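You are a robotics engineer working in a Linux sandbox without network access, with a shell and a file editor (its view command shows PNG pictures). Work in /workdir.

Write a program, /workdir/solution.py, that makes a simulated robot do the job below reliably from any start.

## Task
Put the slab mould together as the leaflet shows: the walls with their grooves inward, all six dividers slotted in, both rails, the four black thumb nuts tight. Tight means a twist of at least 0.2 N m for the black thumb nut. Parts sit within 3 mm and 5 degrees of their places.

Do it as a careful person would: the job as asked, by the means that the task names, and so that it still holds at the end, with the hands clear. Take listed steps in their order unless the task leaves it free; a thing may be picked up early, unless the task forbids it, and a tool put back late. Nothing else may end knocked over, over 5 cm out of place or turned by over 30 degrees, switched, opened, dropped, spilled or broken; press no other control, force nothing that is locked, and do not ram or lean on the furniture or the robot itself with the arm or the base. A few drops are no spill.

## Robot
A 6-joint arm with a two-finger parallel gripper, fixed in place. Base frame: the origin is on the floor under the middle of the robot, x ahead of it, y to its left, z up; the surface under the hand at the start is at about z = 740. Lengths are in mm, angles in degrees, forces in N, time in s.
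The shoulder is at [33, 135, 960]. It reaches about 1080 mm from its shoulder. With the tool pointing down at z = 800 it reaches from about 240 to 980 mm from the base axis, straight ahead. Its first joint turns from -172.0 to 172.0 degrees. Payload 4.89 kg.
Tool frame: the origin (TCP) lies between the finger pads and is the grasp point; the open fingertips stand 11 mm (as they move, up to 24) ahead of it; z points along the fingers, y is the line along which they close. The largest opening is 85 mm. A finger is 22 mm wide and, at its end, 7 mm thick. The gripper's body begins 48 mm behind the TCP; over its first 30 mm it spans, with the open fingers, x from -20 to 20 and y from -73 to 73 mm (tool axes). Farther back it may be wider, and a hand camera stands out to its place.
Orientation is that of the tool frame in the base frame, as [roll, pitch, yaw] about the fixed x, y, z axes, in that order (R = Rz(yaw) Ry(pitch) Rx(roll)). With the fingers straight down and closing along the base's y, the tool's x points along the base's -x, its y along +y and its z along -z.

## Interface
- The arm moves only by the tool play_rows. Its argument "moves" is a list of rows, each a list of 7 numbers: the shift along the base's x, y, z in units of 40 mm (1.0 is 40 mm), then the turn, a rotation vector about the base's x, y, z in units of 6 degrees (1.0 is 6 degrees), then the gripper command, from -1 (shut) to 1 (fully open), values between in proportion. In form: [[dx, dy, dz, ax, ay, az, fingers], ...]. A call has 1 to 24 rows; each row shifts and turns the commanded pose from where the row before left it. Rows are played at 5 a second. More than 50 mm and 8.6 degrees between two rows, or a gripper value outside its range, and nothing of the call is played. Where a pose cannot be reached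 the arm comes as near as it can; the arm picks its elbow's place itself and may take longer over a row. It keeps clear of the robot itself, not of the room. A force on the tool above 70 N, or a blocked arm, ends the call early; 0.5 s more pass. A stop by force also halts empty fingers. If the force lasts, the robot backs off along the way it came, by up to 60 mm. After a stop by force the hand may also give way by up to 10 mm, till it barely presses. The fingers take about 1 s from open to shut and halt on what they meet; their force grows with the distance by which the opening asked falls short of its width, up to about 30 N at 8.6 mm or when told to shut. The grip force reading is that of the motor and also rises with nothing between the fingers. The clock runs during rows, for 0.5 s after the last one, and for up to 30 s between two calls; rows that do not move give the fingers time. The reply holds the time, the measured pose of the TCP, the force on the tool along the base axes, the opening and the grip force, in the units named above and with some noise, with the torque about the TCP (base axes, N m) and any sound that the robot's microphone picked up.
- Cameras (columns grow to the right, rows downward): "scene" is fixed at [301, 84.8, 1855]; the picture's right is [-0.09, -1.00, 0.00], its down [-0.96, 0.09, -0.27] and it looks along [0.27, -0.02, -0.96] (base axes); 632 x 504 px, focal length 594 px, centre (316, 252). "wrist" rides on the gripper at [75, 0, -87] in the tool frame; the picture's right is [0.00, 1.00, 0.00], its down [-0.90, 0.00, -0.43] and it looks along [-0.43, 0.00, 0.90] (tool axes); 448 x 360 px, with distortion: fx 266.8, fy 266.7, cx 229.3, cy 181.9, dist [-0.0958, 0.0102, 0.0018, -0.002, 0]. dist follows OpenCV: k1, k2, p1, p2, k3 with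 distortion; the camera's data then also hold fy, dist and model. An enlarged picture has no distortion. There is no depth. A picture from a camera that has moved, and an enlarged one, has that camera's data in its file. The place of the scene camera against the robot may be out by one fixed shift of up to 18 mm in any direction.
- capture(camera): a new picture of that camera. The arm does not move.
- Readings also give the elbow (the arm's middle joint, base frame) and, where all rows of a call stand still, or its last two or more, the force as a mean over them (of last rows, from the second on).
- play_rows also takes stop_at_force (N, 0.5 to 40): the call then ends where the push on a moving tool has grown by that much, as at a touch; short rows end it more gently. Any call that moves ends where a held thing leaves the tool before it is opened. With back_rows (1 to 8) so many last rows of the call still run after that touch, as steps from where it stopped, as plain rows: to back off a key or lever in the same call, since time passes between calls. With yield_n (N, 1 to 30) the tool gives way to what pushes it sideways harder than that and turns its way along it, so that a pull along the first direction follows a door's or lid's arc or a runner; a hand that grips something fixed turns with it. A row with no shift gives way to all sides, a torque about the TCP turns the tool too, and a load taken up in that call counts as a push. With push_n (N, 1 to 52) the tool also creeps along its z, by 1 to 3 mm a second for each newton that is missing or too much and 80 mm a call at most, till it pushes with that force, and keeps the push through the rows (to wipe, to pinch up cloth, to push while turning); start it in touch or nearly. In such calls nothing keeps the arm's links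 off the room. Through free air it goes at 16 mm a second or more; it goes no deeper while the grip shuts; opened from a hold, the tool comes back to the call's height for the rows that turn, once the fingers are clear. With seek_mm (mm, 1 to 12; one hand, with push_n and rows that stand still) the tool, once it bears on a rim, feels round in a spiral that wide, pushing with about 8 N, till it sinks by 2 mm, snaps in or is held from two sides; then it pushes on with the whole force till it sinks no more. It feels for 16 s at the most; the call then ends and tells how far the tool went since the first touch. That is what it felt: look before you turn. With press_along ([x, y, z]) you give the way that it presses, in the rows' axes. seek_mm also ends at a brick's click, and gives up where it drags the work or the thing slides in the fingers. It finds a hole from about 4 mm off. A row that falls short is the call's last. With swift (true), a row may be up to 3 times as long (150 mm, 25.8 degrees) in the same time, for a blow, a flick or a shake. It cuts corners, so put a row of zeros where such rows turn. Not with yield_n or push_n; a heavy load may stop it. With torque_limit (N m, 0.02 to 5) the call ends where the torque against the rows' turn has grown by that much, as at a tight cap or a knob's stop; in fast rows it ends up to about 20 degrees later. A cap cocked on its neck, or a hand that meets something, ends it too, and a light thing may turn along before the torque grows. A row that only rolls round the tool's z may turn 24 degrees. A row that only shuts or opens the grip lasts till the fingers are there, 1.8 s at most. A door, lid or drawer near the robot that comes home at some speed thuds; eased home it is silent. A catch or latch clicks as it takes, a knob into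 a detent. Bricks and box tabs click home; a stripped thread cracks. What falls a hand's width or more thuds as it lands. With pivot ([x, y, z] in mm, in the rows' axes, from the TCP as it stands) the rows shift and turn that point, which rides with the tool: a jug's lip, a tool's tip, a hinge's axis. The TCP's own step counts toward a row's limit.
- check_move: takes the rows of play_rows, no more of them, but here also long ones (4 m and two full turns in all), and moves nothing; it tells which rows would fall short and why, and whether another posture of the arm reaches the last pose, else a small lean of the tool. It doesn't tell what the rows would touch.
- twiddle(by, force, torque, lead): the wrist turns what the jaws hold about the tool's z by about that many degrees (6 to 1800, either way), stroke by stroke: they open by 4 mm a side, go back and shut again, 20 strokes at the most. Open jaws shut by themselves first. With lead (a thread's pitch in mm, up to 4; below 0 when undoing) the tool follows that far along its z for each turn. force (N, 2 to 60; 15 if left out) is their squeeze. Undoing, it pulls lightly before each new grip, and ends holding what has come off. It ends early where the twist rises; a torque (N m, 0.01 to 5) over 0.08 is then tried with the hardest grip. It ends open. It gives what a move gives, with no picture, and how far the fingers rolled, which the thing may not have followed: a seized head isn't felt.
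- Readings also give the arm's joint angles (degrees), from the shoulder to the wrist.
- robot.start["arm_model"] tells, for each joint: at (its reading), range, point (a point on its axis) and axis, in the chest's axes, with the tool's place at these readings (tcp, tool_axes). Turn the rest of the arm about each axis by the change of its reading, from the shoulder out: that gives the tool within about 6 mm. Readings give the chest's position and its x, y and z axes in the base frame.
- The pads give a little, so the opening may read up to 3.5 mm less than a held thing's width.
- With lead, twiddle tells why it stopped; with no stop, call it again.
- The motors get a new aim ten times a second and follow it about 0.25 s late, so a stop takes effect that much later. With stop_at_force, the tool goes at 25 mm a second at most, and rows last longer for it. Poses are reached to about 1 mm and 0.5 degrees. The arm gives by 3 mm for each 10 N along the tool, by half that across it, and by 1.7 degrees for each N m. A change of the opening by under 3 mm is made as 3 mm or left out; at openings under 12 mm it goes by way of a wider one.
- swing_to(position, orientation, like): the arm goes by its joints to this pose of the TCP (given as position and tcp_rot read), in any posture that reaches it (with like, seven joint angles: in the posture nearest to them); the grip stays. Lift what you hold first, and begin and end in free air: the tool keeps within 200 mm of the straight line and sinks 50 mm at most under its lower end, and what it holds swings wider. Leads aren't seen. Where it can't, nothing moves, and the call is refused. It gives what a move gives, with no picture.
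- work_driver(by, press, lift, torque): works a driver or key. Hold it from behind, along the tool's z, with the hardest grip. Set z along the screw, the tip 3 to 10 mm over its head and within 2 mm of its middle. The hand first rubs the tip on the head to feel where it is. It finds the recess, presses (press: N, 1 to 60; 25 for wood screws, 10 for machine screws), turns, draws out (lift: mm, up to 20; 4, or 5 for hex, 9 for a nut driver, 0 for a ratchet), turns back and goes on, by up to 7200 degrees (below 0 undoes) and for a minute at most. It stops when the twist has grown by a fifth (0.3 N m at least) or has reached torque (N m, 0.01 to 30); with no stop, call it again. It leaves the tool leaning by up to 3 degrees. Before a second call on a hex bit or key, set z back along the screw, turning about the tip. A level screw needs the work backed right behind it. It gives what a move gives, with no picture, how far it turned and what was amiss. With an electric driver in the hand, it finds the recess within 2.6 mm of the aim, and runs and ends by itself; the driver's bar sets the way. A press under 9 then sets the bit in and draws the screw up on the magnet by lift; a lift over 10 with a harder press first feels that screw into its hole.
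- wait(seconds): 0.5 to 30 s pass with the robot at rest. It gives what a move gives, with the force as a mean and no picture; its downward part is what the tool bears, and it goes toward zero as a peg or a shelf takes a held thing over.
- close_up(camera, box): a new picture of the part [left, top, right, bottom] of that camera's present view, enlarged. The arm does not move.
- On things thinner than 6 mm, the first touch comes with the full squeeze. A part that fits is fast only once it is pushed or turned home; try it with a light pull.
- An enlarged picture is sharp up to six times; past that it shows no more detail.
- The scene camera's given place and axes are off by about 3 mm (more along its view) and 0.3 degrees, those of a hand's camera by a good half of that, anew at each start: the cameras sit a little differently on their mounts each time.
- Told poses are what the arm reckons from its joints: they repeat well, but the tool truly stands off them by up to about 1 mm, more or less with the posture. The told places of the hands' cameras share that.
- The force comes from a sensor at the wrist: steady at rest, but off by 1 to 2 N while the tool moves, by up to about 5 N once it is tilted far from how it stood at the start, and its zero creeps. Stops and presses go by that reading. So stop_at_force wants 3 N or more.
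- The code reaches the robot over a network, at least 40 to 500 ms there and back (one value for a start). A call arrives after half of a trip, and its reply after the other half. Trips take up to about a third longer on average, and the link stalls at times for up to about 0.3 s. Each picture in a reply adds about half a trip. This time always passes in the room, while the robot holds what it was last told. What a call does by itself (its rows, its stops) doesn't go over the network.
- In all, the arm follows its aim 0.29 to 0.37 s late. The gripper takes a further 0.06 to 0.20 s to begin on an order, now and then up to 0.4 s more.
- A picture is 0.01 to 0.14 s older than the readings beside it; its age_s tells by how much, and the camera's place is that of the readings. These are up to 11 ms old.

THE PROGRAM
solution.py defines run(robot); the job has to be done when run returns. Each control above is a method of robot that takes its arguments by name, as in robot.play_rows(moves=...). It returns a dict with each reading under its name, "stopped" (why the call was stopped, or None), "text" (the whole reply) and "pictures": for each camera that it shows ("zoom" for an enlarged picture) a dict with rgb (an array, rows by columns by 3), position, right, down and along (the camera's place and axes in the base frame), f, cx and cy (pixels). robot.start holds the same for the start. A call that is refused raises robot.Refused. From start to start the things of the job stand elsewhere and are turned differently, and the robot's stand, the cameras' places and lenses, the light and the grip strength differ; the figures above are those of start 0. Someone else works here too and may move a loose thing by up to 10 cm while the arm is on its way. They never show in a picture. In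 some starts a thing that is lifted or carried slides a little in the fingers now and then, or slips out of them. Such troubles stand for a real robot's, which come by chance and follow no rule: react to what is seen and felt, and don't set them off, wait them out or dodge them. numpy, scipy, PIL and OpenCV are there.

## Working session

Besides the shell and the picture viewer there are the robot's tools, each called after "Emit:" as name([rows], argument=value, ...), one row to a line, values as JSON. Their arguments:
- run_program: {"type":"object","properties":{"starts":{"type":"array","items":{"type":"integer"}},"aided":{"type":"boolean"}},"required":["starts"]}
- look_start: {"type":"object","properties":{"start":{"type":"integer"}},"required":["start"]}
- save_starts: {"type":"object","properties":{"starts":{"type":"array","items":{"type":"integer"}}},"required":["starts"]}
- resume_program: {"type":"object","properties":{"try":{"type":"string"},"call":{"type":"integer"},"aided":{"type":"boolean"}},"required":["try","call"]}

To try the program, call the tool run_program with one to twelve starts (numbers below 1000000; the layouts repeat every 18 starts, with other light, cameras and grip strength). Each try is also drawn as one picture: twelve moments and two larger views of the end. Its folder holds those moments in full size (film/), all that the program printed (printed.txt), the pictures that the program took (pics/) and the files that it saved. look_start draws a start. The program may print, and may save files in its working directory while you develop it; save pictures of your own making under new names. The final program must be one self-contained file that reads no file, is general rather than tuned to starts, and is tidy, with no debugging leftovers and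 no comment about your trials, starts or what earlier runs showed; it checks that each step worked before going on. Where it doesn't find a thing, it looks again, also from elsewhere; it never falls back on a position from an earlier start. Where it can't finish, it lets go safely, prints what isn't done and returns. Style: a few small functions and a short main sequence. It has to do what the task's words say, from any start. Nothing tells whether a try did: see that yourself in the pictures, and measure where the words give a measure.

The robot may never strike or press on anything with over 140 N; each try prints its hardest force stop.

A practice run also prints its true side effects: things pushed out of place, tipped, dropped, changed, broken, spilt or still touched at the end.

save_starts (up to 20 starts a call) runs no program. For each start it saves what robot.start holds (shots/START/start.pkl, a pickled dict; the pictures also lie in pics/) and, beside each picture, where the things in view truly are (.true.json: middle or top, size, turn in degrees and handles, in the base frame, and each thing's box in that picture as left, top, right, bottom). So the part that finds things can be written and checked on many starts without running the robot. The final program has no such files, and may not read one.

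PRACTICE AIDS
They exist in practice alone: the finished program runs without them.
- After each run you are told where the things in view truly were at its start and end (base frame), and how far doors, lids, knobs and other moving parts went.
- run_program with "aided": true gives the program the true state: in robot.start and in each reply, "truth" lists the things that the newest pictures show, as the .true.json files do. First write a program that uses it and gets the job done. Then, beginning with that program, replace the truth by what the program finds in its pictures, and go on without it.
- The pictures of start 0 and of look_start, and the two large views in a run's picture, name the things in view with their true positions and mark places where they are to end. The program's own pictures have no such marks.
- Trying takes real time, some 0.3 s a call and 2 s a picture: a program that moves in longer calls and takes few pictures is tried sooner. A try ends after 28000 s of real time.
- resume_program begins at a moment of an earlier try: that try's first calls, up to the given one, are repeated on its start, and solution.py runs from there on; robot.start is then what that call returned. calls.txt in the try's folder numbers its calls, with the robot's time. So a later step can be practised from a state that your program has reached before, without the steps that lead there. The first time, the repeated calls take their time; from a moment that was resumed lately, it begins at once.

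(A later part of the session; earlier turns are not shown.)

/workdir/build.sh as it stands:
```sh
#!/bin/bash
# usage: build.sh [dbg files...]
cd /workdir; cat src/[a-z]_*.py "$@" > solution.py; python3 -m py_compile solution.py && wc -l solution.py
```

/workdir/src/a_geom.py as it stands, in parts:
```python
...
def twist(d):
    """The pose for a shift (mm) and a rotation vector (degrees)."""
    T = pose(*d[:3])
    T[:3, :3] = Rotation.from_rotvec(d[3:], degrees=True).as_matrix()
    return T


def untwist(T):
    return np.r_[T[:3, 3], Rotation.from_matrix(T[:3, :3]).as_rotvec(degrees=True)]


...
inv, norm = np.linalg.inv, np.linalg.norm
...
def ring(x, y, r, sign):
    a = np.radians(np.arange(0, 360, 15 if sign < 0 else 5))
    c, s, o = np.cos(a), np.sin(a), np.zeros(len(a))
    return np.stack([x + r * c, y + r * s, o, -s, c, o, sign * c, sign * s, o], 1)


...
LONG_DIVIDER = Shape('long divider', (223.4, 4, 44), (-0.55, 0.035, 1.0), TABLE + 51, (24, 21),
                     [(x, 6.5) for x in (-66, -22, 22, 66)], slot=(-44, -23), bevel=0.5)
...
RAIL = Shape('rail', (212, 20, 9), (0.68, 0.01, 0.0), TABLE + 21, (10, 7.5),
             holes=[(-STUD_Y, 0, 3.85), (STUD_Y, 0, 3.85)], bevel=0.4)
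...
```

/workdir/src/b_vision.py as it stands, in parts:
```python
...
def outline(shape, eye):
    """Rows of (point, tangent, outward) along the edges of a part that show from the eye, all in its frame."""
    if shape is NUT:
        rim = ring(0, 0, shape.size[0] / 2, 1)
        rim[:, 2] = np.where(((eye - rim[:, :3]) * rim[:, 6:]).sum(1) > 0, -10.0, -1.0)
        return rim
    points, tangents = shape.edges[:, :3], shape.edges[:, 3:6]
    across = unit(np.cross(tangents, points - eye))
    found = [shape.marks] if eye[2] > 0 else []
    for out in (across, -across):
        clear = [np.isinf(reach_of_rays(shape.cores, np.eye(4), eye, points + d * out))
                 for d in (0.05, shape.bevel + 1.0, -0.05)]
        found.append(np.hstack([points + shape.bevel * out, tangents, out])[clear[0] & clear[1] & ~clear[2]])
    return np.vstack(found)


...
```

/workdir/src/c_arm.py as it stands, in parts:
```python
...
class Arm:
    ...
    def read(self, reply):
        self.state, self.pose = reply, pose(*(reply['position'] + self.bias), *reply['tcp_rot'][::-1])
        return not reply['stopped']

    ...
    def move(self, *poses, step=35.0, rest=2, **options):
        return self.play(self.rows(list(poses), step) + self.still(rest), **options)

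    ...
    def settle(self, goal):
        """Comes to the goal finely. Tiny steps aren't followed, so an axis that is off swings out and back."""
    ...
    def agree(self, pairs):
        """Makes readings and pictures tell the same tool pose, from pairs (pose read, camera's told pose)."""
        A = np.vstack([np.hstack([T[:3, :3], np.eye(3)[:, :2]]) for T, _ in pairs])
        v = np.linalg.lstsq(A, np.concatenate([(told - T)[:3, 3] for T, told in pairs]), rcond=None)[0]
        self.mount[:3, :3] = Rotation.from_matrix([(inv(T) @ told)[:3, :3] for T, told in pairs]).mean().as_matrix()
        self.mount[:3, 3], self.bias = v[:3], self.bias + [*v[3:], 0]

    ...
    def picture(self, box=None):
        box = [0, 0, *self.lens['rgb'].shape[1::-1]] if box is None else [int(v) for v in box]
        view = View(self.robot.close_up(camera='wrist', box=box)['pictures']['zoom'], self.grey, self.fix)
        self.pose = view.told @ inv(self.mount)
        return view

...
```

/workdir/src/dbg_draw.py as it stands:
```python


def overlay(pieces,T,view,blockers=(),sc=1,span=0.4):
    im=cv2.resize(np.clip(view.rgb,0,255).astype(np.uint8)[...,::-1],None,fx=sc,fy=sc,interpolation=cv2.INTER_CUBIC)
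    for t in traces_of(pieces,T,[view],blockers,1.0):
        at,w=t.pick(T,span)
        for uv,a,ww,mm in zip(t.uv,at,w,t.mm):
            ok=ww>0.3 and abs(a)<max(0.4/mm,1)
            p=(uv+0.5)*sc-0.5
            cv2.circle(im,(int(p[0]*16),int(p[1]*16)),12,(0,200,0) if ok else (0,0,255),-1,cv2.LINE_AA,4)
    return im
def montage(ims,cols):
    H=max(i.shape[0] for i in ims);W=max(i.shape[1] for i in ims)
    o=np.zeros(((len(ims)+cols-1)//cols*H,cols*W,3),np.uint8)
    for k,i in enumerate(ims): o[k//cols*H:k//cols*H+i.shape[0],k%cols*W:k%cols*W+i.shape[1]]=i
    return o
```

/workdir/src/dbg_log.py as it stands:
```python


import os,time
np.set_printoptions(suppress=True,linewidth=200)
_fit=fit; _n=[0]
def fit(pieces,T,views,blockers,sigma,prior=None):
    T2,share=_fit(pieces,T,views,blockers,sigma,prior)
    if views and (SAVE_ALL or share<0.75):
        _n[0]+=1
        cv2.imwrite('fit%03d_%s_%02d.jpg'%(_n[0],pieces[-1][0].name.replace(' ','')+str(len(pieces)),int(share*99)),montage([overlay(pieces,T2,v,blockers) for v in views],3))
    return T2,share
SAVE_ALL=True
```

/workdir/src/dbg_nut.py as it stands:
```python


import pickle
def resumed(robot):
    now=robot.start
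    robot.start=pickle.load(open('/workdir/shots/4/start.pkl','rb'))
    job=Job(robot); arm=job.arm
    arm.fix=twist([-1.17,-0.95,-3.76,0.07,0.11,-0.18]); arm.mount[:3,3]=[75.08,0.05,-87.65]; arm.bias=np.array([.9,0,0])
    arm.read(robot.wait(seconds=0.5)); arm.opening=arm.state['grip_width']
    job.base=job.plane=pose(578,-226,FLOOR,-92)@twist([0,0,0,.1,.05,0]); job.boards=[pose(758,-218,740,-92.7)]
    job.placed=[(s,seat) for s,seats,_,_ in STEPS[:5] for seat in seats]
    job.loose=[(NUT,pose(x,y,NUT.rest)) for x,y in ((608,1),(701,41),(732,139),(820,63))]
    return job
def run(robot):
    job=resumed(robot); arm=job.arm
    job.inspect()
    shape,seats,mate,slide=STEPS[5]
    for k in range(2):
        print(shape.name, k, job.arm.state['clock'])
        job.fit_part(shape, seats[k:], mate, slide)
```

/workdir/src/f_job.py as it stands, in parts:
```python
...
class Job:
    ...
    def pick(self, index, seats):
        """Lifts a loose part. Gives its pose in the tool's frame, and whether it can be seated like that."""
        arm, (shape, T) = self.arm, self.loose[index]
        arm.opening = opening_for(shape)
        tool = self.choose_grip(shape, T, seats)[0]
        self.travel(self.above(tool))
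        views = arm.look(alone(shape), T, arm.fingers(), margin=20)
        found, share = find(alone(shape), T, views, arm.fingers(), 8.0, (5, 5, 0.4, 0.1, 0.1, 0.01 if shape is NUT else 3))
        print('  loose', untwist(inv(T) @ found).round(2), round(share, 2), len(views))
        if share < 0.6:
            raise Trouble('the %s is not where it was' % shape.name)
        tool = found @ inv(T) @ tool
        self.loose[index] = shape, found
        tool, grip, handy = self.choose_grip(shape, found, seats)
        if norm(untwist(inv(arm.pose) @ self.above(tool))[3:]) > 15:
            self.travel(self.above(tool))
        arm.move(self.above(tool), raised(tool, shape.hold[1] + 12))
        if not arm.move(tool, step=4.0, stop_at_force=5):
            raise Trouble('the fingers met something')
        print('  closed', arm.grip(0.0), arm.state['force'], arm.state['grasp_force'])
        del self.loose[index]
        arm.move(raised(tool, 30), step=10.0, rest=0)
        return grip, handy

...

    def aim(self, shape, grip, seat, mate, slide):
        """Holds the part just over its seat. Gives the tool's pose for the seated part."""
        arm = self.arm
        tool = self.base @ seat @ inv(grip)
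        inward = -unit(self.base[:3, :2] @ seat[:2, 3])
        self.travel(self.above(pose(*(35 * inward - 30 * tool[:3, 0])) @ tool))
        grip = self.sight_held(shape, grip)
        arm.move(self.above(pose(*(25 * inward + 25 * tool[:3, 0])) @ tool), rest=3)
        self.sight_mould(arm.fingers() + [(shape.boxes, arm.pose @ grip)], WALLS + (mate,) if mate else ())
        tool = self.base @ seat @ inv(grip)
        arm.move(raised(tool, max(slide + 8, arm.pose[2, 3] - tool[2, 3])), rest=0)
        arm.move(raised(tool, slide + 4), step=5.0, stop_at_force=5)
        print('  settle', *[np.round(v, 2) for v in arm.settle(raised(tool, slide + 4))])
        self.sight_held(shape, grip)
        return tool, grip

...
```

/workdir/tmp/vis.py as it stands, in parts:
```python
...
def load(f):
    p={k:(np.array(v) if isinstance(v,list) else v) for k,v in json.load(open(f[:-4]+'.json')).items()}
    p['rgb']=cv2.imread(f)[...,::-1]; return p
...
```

```bash
cd /workdir; grep -v -e "^joint" -e "^elbow" -e "^chest" -e "^joints" -e "^position" -e "^tcp_rot" -e "seen" runs/018_start4/printed.txt | sed 's/  */ /g' | cut -c1-330 | head -44
```

```text
 mould [-0.16 1.11 -0.02 0. 0. -0.33] 1.0 4
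thumb nut 0 729.5
 grip (180, 0, 0, 0, np.float64(8.0), True)
 loose [ 2.37 -0.71 -0.58 -0. -0.01 0. ] 1.0 1
 grip (180, 0, 0, 0, np.float64(8.0), True)
 closed 25.1 [-0.3, -0.4, 0.2] 26.6
 held [ 1.24 -0.25 0.01 0. -0. -0. ] 0.89 [-2.32 -0.32 4.62 -0. 0. -0. ] 1.0 25.1 750.6
 mould [-0. 0. 0.02 -0. -0. 0. ] 0.0 4
Traceback (most recent call last):
 File "solution.py", line 833, in run
 job.fit_part(shape, seats[k:], mate, slide)
 ~~~~~~~~~~~~^^^^^^^^^^^^^^^^^^^^^^^^^^^^^^^
 File "solution.py", line 768, in fit_part
 tool, grip = self.aim(shape, grip, seat, mate, slide)
 ~~~~~~~~^^^^^^^^^^^^^^^^^^^^^^^^^^^^^^^^
 File "solution.py", line 725, in aim
 self.sight_mould(arm.fingers() + [(shape.boxes, arm.pose @ grip)], WALLS + (mate,) if mate else ())
 ~~~~~~~~~~~~~~~~^^^^^^^^^^^^^^^^^^^^^^^^^^^^^^^^^^^^^^^^^^^^^^^^^^^^^^^^^^^^^^^^^^^^^^^^^^^^^^^^^^^
 File "solution.py", line 617, in sight_mould
 raise Trouble('the mould is not where it was')
<run_path>.Trouble: the mould is not where it was
```

```bash
cd /workdir/runs/018_start4; ls fit* | tail -4; python3 - <<'E'
import cv2,glob,numpy as np
f=sorted(glob.glob('fit*'))
a=cv2.imread(f[-1]); 
a[358:,448:896]=cv2.imread(f[-3])[:,:448]; a[358:,896:]=cv2.imread(f[-2])[:,:448]
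cv2.imwrite('../../tmp/a.png',a)
E
```

```text
fit014_thumbnut1_99.jpg
fit015_thumbnut1_88.jpg
fit016_thumbnut1_99.jpg
fit017_base1_00.jpg
```

View /workdir/tmp/a.png

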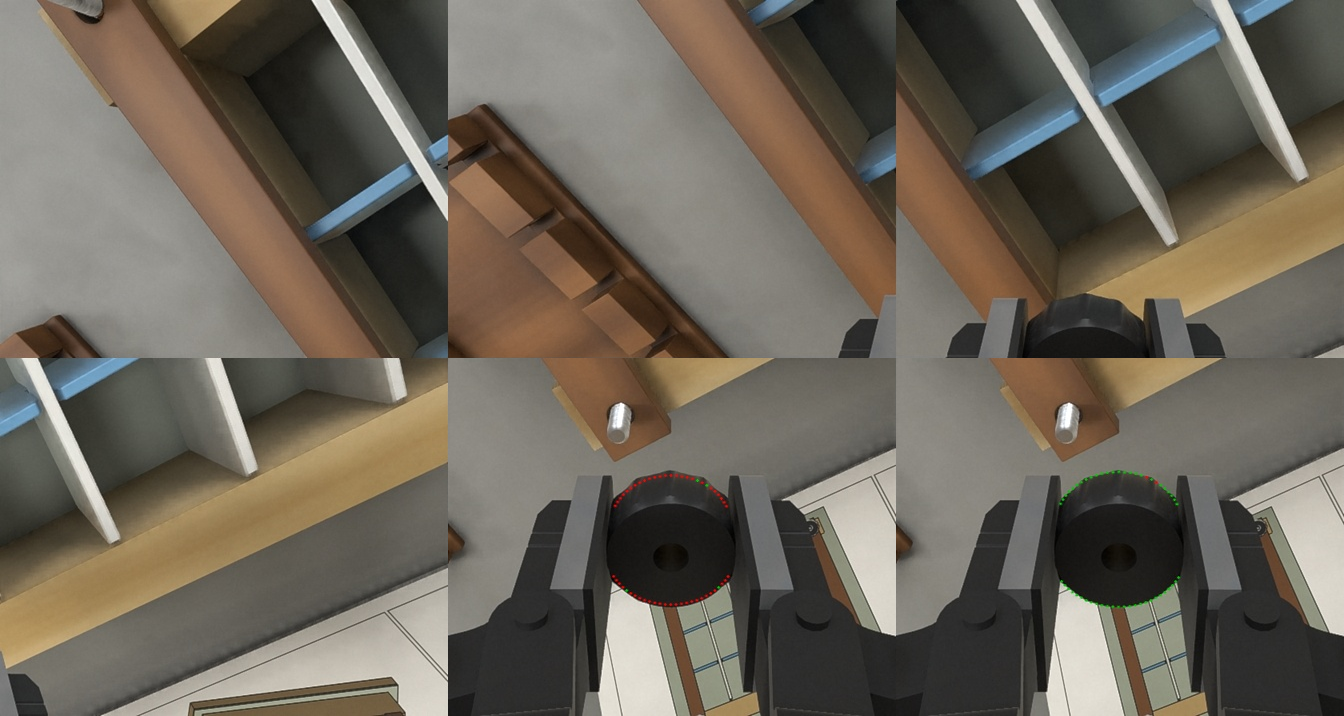

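```bash
cd /workdir; python3 - <<'E'
s=open('src/f_job.py').read()
s=s.replace("WALLS + (mate,) if mate else ())","WALLS + (LONG_DIVIDER, RAIL))")
s=s.replace("def aim(self, shape, grip, seat, mate, slide):","def aim(self, shape, grip, seat, slide):").replace("self.aim(shape, grip, seat, mate, slide)","self.aim(shape, grip, seat, slide)")
s=s.replace('''        print('  closed', arm.grip(0.0), arm.state['force'], arm.state['grasp_force'])
''','''        arm.picture([200, 160, 250, 200])
        off = untwist(inv(tool @ grip) @ arm.pose @ grip)
        grip = grip @ inv(twist(off * [1, 0, 1, 0, 1, 0]))
        print('  closed', arm.grip(0.0), arm.state['force'], arm.state['grasp_force'], off.round(2))
''')
s=s.replace("if not arm.move(tool, step=4.0, stop_at_force=5):","if not arm.move(tool, step=4.0, stop_at_force=5):")
open('src/f_job.py','w').write(s)
s=open('src/b_vision.py').read()
s=s.replace("rim = ring(0, 0, shape.size[0] / 2, 1)","rim = ring(0, 0, shape.size[0] / 2 + 0.3, 1)").replace("-10.0, -1.0)","-10.3, -0.8)")
open('src/b_vision.py','w').write(s)
E
./build.sh src/dbg_draw.py src/dbg_log.py src/dbg_nut.py
```

```text
836 solution.py
```

Emit:
resume_program(try="014_start4", call=505, aided=true)

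```text
start 4: the program ran to its end; ended at 1163 s after 76 calls; force stops 0; side effects: none; picture: runs/019_start4/film.png
truly, at the start (base frame, mm): slab mould base middle [578.0, -226.0, 784.0], turned -92.0 degrees; long wall middle [345.0, -136.0, 762.0], turned 62.0 degrees; end wall middle [435.0, -542.0, 762.0], turned -122.0 degrees; long divider middle [661.0, -527.0, 769.0], turned -91.0 degrees; clamp rail middle [587.0, 142.0, 756.0], turned -94.0 degrees; long wall middle [391.0, 137.0, 762.0], turned 170.0 degrees; end wall middle [851.0, -522.0, 762.0], turned 138.0 degrees; long divider middle [695.0, -528.0, 769.0], turned -91.0 degrees; clamp rail middle [641.0, 138.0, 756.0], turned -94.0 degrees; cross divider middle [525.0, -526.0, 769.0], turned -91.0 degrees; cross divider middle [559.0, -526.0, 769.0], turned -91.0 degrees; cross divider middle [593.0, -527.0, 769.0], turned -91.0 degrees; cross divider middle [627.0, -527.0, 769.0], turned -91.0 degrees; black thumb nut middle [732.0, 139.0, 748.0], turned -111.0 degrees; black thumb nut middle [820.0, 63.0, 748.0], turned -93.0 degrees; black thumb nut middle [608.0, 1.0, 748.0], turned -11.0 degrees
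truly, at the end (base frame, mm): slab mould base middle [577.0, -226.0, 784.0], turned -92.0 degrees; long wall middle [487.0, -223.0, 782.0], turned 88.0 degrees; end wall middle [583.0, -110.0, 782.0], turned -2.0 degrees; long divider middle [552.0, -226.0, 782.0], turned -92.0 degrees; clamp rail middle [581.0, -110.0, 809.0], turned 177.0 degrees; long wall middle [669.0, -230.0, 782.0], turned -92.0 degrees; end wall middle [574.0, -343.0, 782.0], turned 178.0 degrees; long divider middle [606.0, -228.0, 782.0], turned -92.0 degrees; clamp rail middle [573.0, -342.0, 809.0], turned 178.0 degrees; cross divider middle [576.0, -293.0, 782.0], turned -1.0 degrees; cross divider middle [580.0, -204.0, 782.0], turned -2.0 degrees; cross divider middle [578.0, -249.0, 782.0], turned -2.0 degrees; cross divider middle [582.0, -161.0, 782.0], turned -2.0 degrees; black thumb nut middle [732.0, 139.0, 748.0], turned -111.0 degrees; black thumb nut middle [820.0, 63.0, 748.0], turned -93.0 degrees; black thumb nut middle [666.0, -345.0, 822.0], turned -156.0 degrees
170.0, -170.0]
chest position: [0.1, 0.2, 960.0]
chest axes: [[1.0, 0.0, -0.0001], [0.0, 1.0, 0.0], [0.0001, 0.0, 1.0]]
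stopped in row 15: the force on the tool changed by as much as was asked; the commanded pose now lies on the row's line, as far along as the tool got
  twiddle [  0.97  -0.54  -7.09  -0.29   0.24 149.99] clock: 1046.7
position: [488.7, -106.0, 845.7]
tcp_rot: [-179.8, -0.3, -2.3]
force: [-0.1, -0.8, 0.2]
mean force: [-0.02, -0.85, 0.09]
torque: [0.14, -0.01, -0.02]
grip_width: 38.4
grasp_force: 0.1
joint angles: [-31.7, 8.1, 0.0, 130.4, 138.7, 89.7, 150.6]
elbow: [115.1, -26.0, 1381.1]
chest position: [0.0, 0.2, 960.0]
chest axes: [[1.0, 0.0, 0.0], [0.0, 1.0, 0.0], [0.0, 0.0, 1.0]]
fingers rolled: 1050.0
strokes: 7
  twiddle [  0.88  -0.13  -6.79  -0.6   -0.94 150.49] clock: 1109.2
position: [489.0, -105.7, 845.4]
tcp_rot: [179.3, -0.3, -2.8]
force: [-0.1, -0.7, 0.0]
mean force: [-0.05, -0.74, -0.15]
torque: [0.12, -0.02, -0.04]
grip_width: 38.4
grasp_force: 0.1
joint angles: [-31.2, 8.2, 0.0, 130.5, 139.3, 90.5, 151.6]
elbow: [115.0, -25.0, 1381.0]
chest position: [0.0, 0.2, 960.0]
chest axes: [[1.0, 0.0, 0.0], [0.0, 1.0, 0.0], [0.0, 0.0, 1.0]]
fingers rolled: 900.0
strokes: 6
  twiddle [ 0.77 -0.3  -6.59  0.6  -0.39  1.8 ] clock: 1155.0
position: [489.0, -105.9, 845.2]
tcp_rot: [-179.5, 0.4, 145.9]
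force: [-0.1, -0.7, 0.2]
mean force: [0.0, -0.88, 0.0]
torque: [0.13, -0.01, -0.04]
grip_width: 38.4
grasp_force: 0.0
joint angles: [-31.2, 8.3, 0.0, 130.4, 139.0, 90.6, 2.9]
elbow: [116.0, -26.0, 1380.9]
chest position: [0.0, 0.2, 960.0]
chest axes: [[1.0, 0.0, 0.0], [0.0, 1.0, 0.0], [0.0, 0.0, 1.0]]
fingers rolled: 383.0
strokes: 5
stopped: the twist at the wrist rose to the torque asked for
  mould [-0.58 -0.23 -0.02 -0.   -0.    0.01] 1.0 4
  seen long wall [  1.11 -90.73  45.  ] 0.03 1.0
  seen long wall [ 0.8  91.97 45.  ] 179.88 0.96
  seen end wall [-115.86    1.04   45.  ] -89.99 1.0
  seen end wall [117.67   1.53  45.  ] 90.0 0.99
  seen long divider [  2.2  -25.36  44.  ] 0.02 0.82
  seen long divider [ 0.48 28.81 44.  ] 0.16 0.8
  seen cross divider [-21.14   0.98  44.  ] 90.77 0.95
  seen cross divider [23.44  1.78 44.  ] 90.68 0.99
  seen cross divider [-64.6    1.89  44.  ] 90.72 1.0
  seen cross divider [67.26  1.73 44.  ] 91.43 1.0
  seen rail [-115.41   -0.6    54.  ] 89.83 0.95
  seen rail [116.96   0.43  54.  ] 90.14 0.81
  seen thumb nut [116.09  93.82  70.  ] 60.0 1.0
  seen thumb nut [-115.71  -93.4    70.  ] 60.0 0.79
```

```bash
cd /workdir; grep -v -e "^joint" -e "^elbow" -e "^chest" -e "^joints" -e "^position" -e "^tcp_rot" -e "seen" runs/019_start4/printed.txt | sed 's/  */ /g' | cut -c1-330 | head -44
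```

```text
 mould [-0.16 1.11 -0.02 0. 0. -0.33] 1.0 4
thumb nut 0 729.5
 grip (180, 0, 0, 0, np.float64(8.0), True)
 loose [ 2.62 -0.71 -1.36 -0. -0.02 0. ] 0.99 1
 grip (180, 0, 0, 0, np.float64(8.0), True)
 closed 25.1 [-0.3, -0.5, 0.4] 27.3 [-0.04 -0.13 0.35 0.29 -0.39 0.01]
 held [-0.27 -0.26 -0. -0. 0. 0. ] 0.96 [-0.09 -0.26 -0.25 -0. -0. -0. ] 0.96 25.1 751.0
 mould [ 0.31 -0.5 0.12 0.02 0. -0.03] 0.91 6
 settle [ 0.04 -0.05 -0.52 -0.15 0.08 -0.02] 1
 held [ 0.04 0.05 0. 0. -0. -0. ] 0.96 [-0.04 0.05 0.11 0. -0. -0. ] 0.94 25.1 762.6
 touch [-1.38 -0.36 -5.16 -0.2 -0.13 -0.06] clock: 767.3
force: [0.5, -1.6, -2.6]
torque: [0.1, -0.03, 0.02]
grip_width: 25.1
grasp_force: 26.5
stopped in row 15: the force on the tool changed by as much as was asked; the commanded pose now lies on the row's line, as far along as the tool got
 twiddle [ 0.37 -0.05 -3.77 0.16 -0.52 160.14] clock: 833.1
force: [0.1, -0.5, 0.0]
mean force: [-0.06, -0.5, -0.08]
torque: [0.08, 0.0, -0.01]
grip_width: 38.4
grasp_force: 0.0
fingers rolled: 1060.0
strokes: 7
 twiddle [ 0.85 0.13 -2.08 0.6 -0.45 160.24] clock: 895.9
force: [-0.3, -0.5, -0.1]
mean force: [-0.4, -0.38, -0.12]
torque: [0.08, -0.04, -0.02]
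grip_width: 38.4
grasp_force: 0.0
fingers rolled: 900.0
strokes: 6
 twiddle [-0.07 -0.01 -2.77 0.42 0.11 48.44] clock: 932.0
force: [-0.5, -0.6, -0.1]
mean force: [-0.3, -0.59, 0.07]
torque: [0.09, -0.06, -0.02]
grip_width: 38.4
grasp_force: 0.0
fingers rolled: 280.0
strokes: 4
stopped: the twist at the wrist rose to the torque asked for
 mould [-0.54 0.38 -0.12 -0.02 -0. 0.09] 1.0 4
thumb nut 1 939.6
 grip (180, 0, 0, 0, np.float64(8.0), True)
```

```bash
cd /workdir
python3 - <<'E'
import pickle,glob,numpy as np
for s in sorted(int(p.split('/')[1]) for p in glob.glob('shots/*/start.pkl')):
    S=pickle.load(open(f'shots/{s}/start.pkl','rb')); p=S['position']
    print(s,np.round(p).astype(int),'rho %d az %d'%(np.hypot(p[0]-60,p[1]),np.degrees(np.arctan2(p[1],p[0]-60))),np.round(S['tcp_rot']).astype(int),np.round(S['joint angles']).astype(int), np.round(S['arm_model']['point'][0]))
E
grep -e touch -e "twiddle \[" -e rolled -e "^stopped" -e held -e settle runs/019_start4/printed.txt | tail -13 | cut -c1-150
```

```text
0 [ 441  212 1079] rho 435 az 29 [ 180    0 -180] [ 11 -10   0 108  98  90  11] [60.  0.  0.]
1 [ 643   18 1046] rho 583 az 1 [ 180    0 -180] [-12  12   0  91 103  90 -12] [60.  0.  0.]
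2 [ 186 -456 1022] rho 473 az -74 [ 180    0 -180] [-91  -2   0 110 108  90 -91] [60.  0.  0.]
3 [ 468  -76 1054] rho 415 az -10 [-180    0 -180] [-29 -12   0 114 102  90 -29] [60.  0.  0.]
4 [ 190 -435 1040] rho 454 az -73 [-180    0 -180] [-90  -6   0 111 105  90 -90] [60.  0.  0.]
5 [ 553  137 1039] rho 511 az 15 [-180    0 -180] [  0   2   0 103 105  90   0] [60.  0.  0.]
6 [ 555   75 1068] rho 500 az 8 [180   0 180] [ -7   0   0 101 101  90  -7] [60.  0.  0.]
7 [ 161 -405 1058] rho 417 az -76 [180   0 180] [-95 -12   0 113 101  90 -95] [60.  0.  0.]
8 [ 468  -98 1031] rho 419 az -13 [-180    0  180] [-32 -11   0 116 105  90 -32] [60.  0.  0.]
9 [ 428 -379 1037] rho 528 az -45 [-180    0  180] [-61   4   0 101 106  90 -60] [60.  0.  0.]
10 [ 514 -109 1050] rho 467 az -13 [ 180    0 -180] [-30  -4   0 108 103  90 -30] [60.  0.  0.]
11 [ 549 -135 1034] rho 507 az -15 [-180    0 -180] [-31   2   0 104 106  90 -31] [60.  0.  0.]
12 [ 490 -263 1050] rho 504 az -31 [-180    0 -180] [-47   1   0 103 104  90 -47] [60.  0.  0.]
13 [ 414 -264 1004] rho 442 az -36 [ 180    0 -180] [-54  -6   0 117 110  90 -54] [60.  0.  0.]
14 [ 460 -252 1018] rho 472 az -32 [-180    0 -180] [-49  -2   0 111 108  90 -49] [60.  0.  0.]
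15 [ 253 -402  994] rho 446 az -64 [-180    0  180] [-82  -5   0 117 112  90 -82] [60.  0.  0.]
16 [ 589   47 1020] rho 531 az 5 [ 180    0 -180] [-10   6   0 102 108  90 -10] [60.  0.  0.]
17 [ 233 -400 1097] rho 435 az -66 [-180    0  180] [-84 -10   0 106  96  90 -84] [60.  0.  0.]
18 [ 430 -110 1050] rho 386 az -16 [-180    0 -180] [-37 -17   0 118 101  90 -37] [60.  0.  0.]
19 [ 370 -401 1023] rho 507 az -52 [-180    0 -180] [-68   2   0 106 108  90 -68] [60.  0.  0.]
20 [ 561  -23 1072] rho 501 az -2 [180   0 180] [-18   0   0 101 100  90 -18] [60.  0.  0.]
21 [ 557  -62 1060] rho 500 az -7 [180   0 180] [-23   0   0 102 102  90 -23] [60.  0.  0.]
35 [  -2 -470 1078] rho 473 az -97 [ 180    0 -180] [-114   -4    0  104   99   90 -114] [60.  0.  0.]
53 [ 134 -451 1092] rho 457 az -80 [ 180    0 -180] [-98  -7   0 104  97  90 -98] [60.  0.  0.]
100 [ 282 -475 1008] rho 523 az -64 [-180    0 -180] [-80   5   0 105 110  90 -80] [60.  0.  0.]
1001 [ 557   63 1033] rho 500 az 7 [-180    0 -180] [ -8   1   0 106 106  90  -8] [60.  0.  0.]
stopped: the twist at the wrist rose to the torque asked for
  held [-0.34 -0.38 -0.    0.   -0.   -0.  ] 1.0 [-0.32 -0.38 -0.02  0.   -0.   -0.  ] 1.0 25.7 960.7
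  settle [ 0.14  0.   -0.3  -0.08 -0.08  0.02] 4
  held [ 0.08  0.1  -0.    0.    0.    0.  ] 1.0 [ 0.26  0.11 -0.25  0.   -0.    0.  ] 1.0 25.7 977.5
  touch [-0.53 -0.67 -5.49  0.1   0.1   0.1 ] clock: 982.1
stopped in row 15: the force on the tool changed by as much as was asked; the commanded pose now lies on the row's line, as far along as the tool got
  twiddle [  0.97  -0.54  -7.09  -0.29   0.24 149.99] clock: 1046.7
fingers rolled: 1050.0
  twiddle [  0.88  -0.13  -6.79  -0.6   -0.94 150.49] clock: 1109.2
fingers rolled: 900.0
  twiddle [ 0.77 -0.3  -6.59  0.6  -0.39  1.8 ] clock: 1155.0
fingers rolled: 383.0
stopped: the twist at the wrist rose to the torque asked for
```

```bash
cd /workdir && ls -la && ls src && wc -l src/*.py && cat build.sh && cat src/a_geom.py
```

```text
total 84
drwxr-xr-x  9 agent agent  4096 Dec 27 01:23 .
drwxr-xr-x 22 root  root   4096 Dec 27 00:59 ..
drwxr-xr-x  2 agent agent  4096 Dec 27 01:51 __pycache__
-rwxr-xr-x  1 agent agent   152 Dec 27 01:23 build.sh
drwxr-xr-x  2 agent agent  4096 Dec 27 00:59 pics
drwxr-xr-x 22 agent agent  4096 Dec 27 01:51 runs
drwxr-xr-x 28 agent agent  4096 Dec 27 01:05 shots
-rw-r--r--  1 agent agent 40604 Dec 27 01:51 solution.py
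drwxr-xr-x  2 agent agent  4096 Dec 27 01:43 src
drwxr-xr-x  3 agent agent  4096 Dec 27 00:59 start0
drwxr-xr-x  2 agent agent  4096 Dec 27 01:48 tmp
a_geom.py
b_vision.py
c_arm.py
dbg_draw.py
dbg_log.py
dbg_nut.py
dbg_steps.py
dbg_truth.py
e_plan.py
f_job.py
  134 src/a_geom.py
  187 src/b_vision.py
  147 src/c_arm.py
   16 src/dbg_draw.py
   12 src/dbg_log.py
   20 src/dbg_nut.py
   31 src/dbg_steps.py
   19 src/dbg_truth.py
   66 src/e_plan.py
  254 src/f_job.py
  886 total
#!/bin/bash
# usage: build.sh [dbg files...]
cd /workdir; cat src/[a-z]_*.py "$@" > solution.py; python3 -m py_compile solution.py && wc -l solution.py
import itertools

import cv2
import numpy as np
from scipy.optimize import least_squares
from scipy.spatial.transform import Rotation

TABLE = 740.0           # height of the bench
FLOOR = TABLE + 19.5    # height of the mould's floor
STUD_X, STUD_Y, STUD_TOP = 116.0, 93.5, 68.5


# ---------------------------------------------------------------- poses

def pose(x=0.0, y=0.0, z=0.0, yaw=0.0, pitch=0.0, roll=0.0):
    T = np.eye(4)
    T[:3, :3] = Rotation.from_euler('xyz', [roll, pitch, yaw], degrees=True).as_matrix()
    T[:3, 3] = x, y, z
    return T


def twist(d):
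    """The pose for a shift (mm) and a rotation vector (degrees)."""
    T = pose(*d[:3])
    T[:3, :3] = Rotation.from_rotvec(d[3:], degrees=True).as_matrix()
    return T


def untwist(T):
    return np.r_[T[:3, 3], Rotation.from_matrix(T[:3, :3]).as_rotvec(degrees=True)]


def apply(T, points):
    return np.asarray(points, float) @ T[:3, :3].T + T[:3, 3]


def yaw_of(T):
    return np.degrees(np.arctan2(T[1, 0], T[0, 0]))


def level(T, z):
    return pose(*T[:2, 3], z, yaw_of(T))


def unit(v):
    return v / np.maximum(np.linalg.norm(v, axis=-1, keepdims=True), 1e-9)


def wrap(angle):
    return (angle + 180.0) % 360.0 - 180.0


inv, norm = np.linalg.inv, np.linalg.norm


# ---------------------------------------------------------------- the parts

class Shape:
    """A kind of part. Its origin is the middle of its top, x its length, +y its grooved side.

    cuts are (x, width) of grooves `deep` into the +y side, or of slots from height slot[0] to slot[1].
    colour is (warmth, greenness, weight of brightness); rest is the height of its top as laid out.
    hold is where it is best gripped: how far off its middle, and how far down the fingertips reach.
    """

    def __init__(self, name, size, colour, rest, hold=None, cuts=(), deep=0.0, slot=None, holes=(), bevel=0.0):
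        self.name, self.size, self.colour, self.rest = name, np.array(size, float), colour, rest
        self.hold, self.cuts, self.deep, self.bevel = hold, cuts, deep, bevel
        a, b, h = size[0] / 2, size[1] / 2, size[2]
        ends = [-a] + [x + s * w / 2 for x, w in cuts for s in (-1, 1)] + [a]
        boxes = [[(x0, -b, -h), (x1, b, 0)] for x0, x1 in zip(ends[::2], ends[1::2])]
        if cuts:
            low, high = slot or (-h, 0)
            boxes.append([(-a, -b, low), (a, b - deep, high)])
        self.boxes = np.array(boxes, float)
        self.cores = self.boxes + np.array([[bevel] * 3, [-bevel] * 3])
        self.edges = np.vstack([box_edges(*core) for core in self.cores])
        marks = [ring(x, y, r, -1) for x, y, r in holes]
        if deep or (slot and slot[1] < 0):
            for x, w in cuts:
                for s in (-1, 1):
                    marks.append(line((x + s * w / 2, b - (deep or 2 * b) + 1, 0), (x + s * w / 2, b - 1, 0),
                                      (-s, 0, 0), 0.5))
        self.marks = np.vstack(marks) if marks else np.zeros((0, 9))


def line(p, q, outward=(0, 0, 0), step=2.0):
    """Rows of (point, tangent, outward direction) along a line."""
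    p, q = np.array(p, float), np.array(q, float)
    n = int(np.clip(norm(q - p) / step, 5, 70))
    points = p + (np.arange(n)[:, None] + 1) / (n + 1) * (q - p)
    return np.hstack([points, np.tile(np.r_[unit(q - p), outward], (n, 1))])


def ring(x, y, r, sign):
    a = np.radians(np.arange(0, 360, 15 if sign < 0 else 5))
    c, s, o = np.cos(a), np.sin(a), np.zeros(len(a))
    return np.stack([x + r * c, y + r * s, o, -s, c, o, sign * c, sign * s, o], 1)


def box_edges(low, high):
    corners = list(itertools.product(*zip(low, high)))
    return np.vstack([line(p, q, step=2.0 if p[0] != q[0] or p[2] != q[2] else 0.7)
                      for p, q in itertools.combinations(corners, 2) if np.sum(np.not_equal(p, q)) == 1])


WOOD = (0.48, 0.08, 1.0)
BASE = Shape('base', (290, 230, 0.6), (-0.025, 0.045, 3.0), FLOOR)
LONG_WALL = Shape('long wall', (264, 24, 45), WOOD, TABLE + 45, (34, 29), [(-STUD_X, 17.2), (STUD_X, 17.2)],
                  deep=5, holes=[(-STUD_X, -2.5, 3.65), (STUD_X, -2.5, 3.65)])
END_WALL = Shape('end wall', (166, 16, 45), WOOD, TABLE + 45, (0, 29), [(-27, 5.2), (27, 5.2)], deep=5, bevel=1.0)
LONG_DIVIDER = Shape('long divider', (223.4, 4, 44), (-0.55, 0.035, 1.0), TABLE + 51, (24, 21),
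                     [(x, 6.5) for x in (-66, -22, 22, 66)], slot=(-44, -23), bevel=0.5)
CROSS_DIVIDER = Shape('cross divider', (155.6, 4, 44), (-0.01, -0.01, 3.0), TABLE + 51, (0, 21),
                      [(-27, 5), (27, 5)], slot=(-21, 0), bevel=0.5)
RAIL = Shape('rail', (212, 20, 9), (0.68, 0.01, 0.0), TABLE + 21, (10, 7.5),
             holes=[(-STUD_Y, 0, 3.85), (STUD_Y, 0, 3.85)], bevel=0.4)
NUT = Shape('thumb nut', (25, 25, 16), (-0.02, -0.01, -2.0), TABLE + 16, (0, 14))
WALLS = (LONG_WALL, END_WALL)
CORNERS = [(sx * STUD_X, sy * STUD_Y) for sx, sy in ((1, 1), (-1, -1), (1, -1), (-1, 1))]
BASE_BOXES = np.array([[(-145, -115, -20), (145, 115, 0)]] +
                      [[(x - 3, y - 3, 0), (x + 3, y + 3, STUD_TOP)] for x, y in CORNERS])

# A leaflet's frame: the middle of its foot, with y to the back. It leans back as a flight of steps.
BOARD_BOXES = np.array([[(-213, 140 * k / 14 - 3, 0), (213, 200, 266 * (k + 1) / 14)] for k in range(14)] +
                       [[(-900, 190, 0), (900, 400, 900)]])

# The leaflet's steps: the part, its seats on the base, what it slots into, and how far down it slides.
STEPS = [(LONG_WALL, [pose(0, -91, 45), pose(0, 91, 45, 180)], None, STUD_TOP),
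         (END_WALL, [pose(s * STUD_X, 0, 45, s * 90) for s in (-1, 1)], LONG_WALL, 45.0),
         (LONG_DIVIDER, [pose(0, y, 44) for y in (-27, 27)], END_WALL, 45.0),
         (CROSS_DIVIDER, [pose(x, 0, 44, 90) for x in (-22, 22, -66, 66)], LONG_DIVIDER, 45.0),
         (RAIL, [pose(s * STUD_X, 0, 54, 90) for s in (-1, 1)], None, STUD_TOP - 45),
         (NUT, [pose(x, y, 70) for x, y in CORNERS], None, STUD_TOP - 54)]
```

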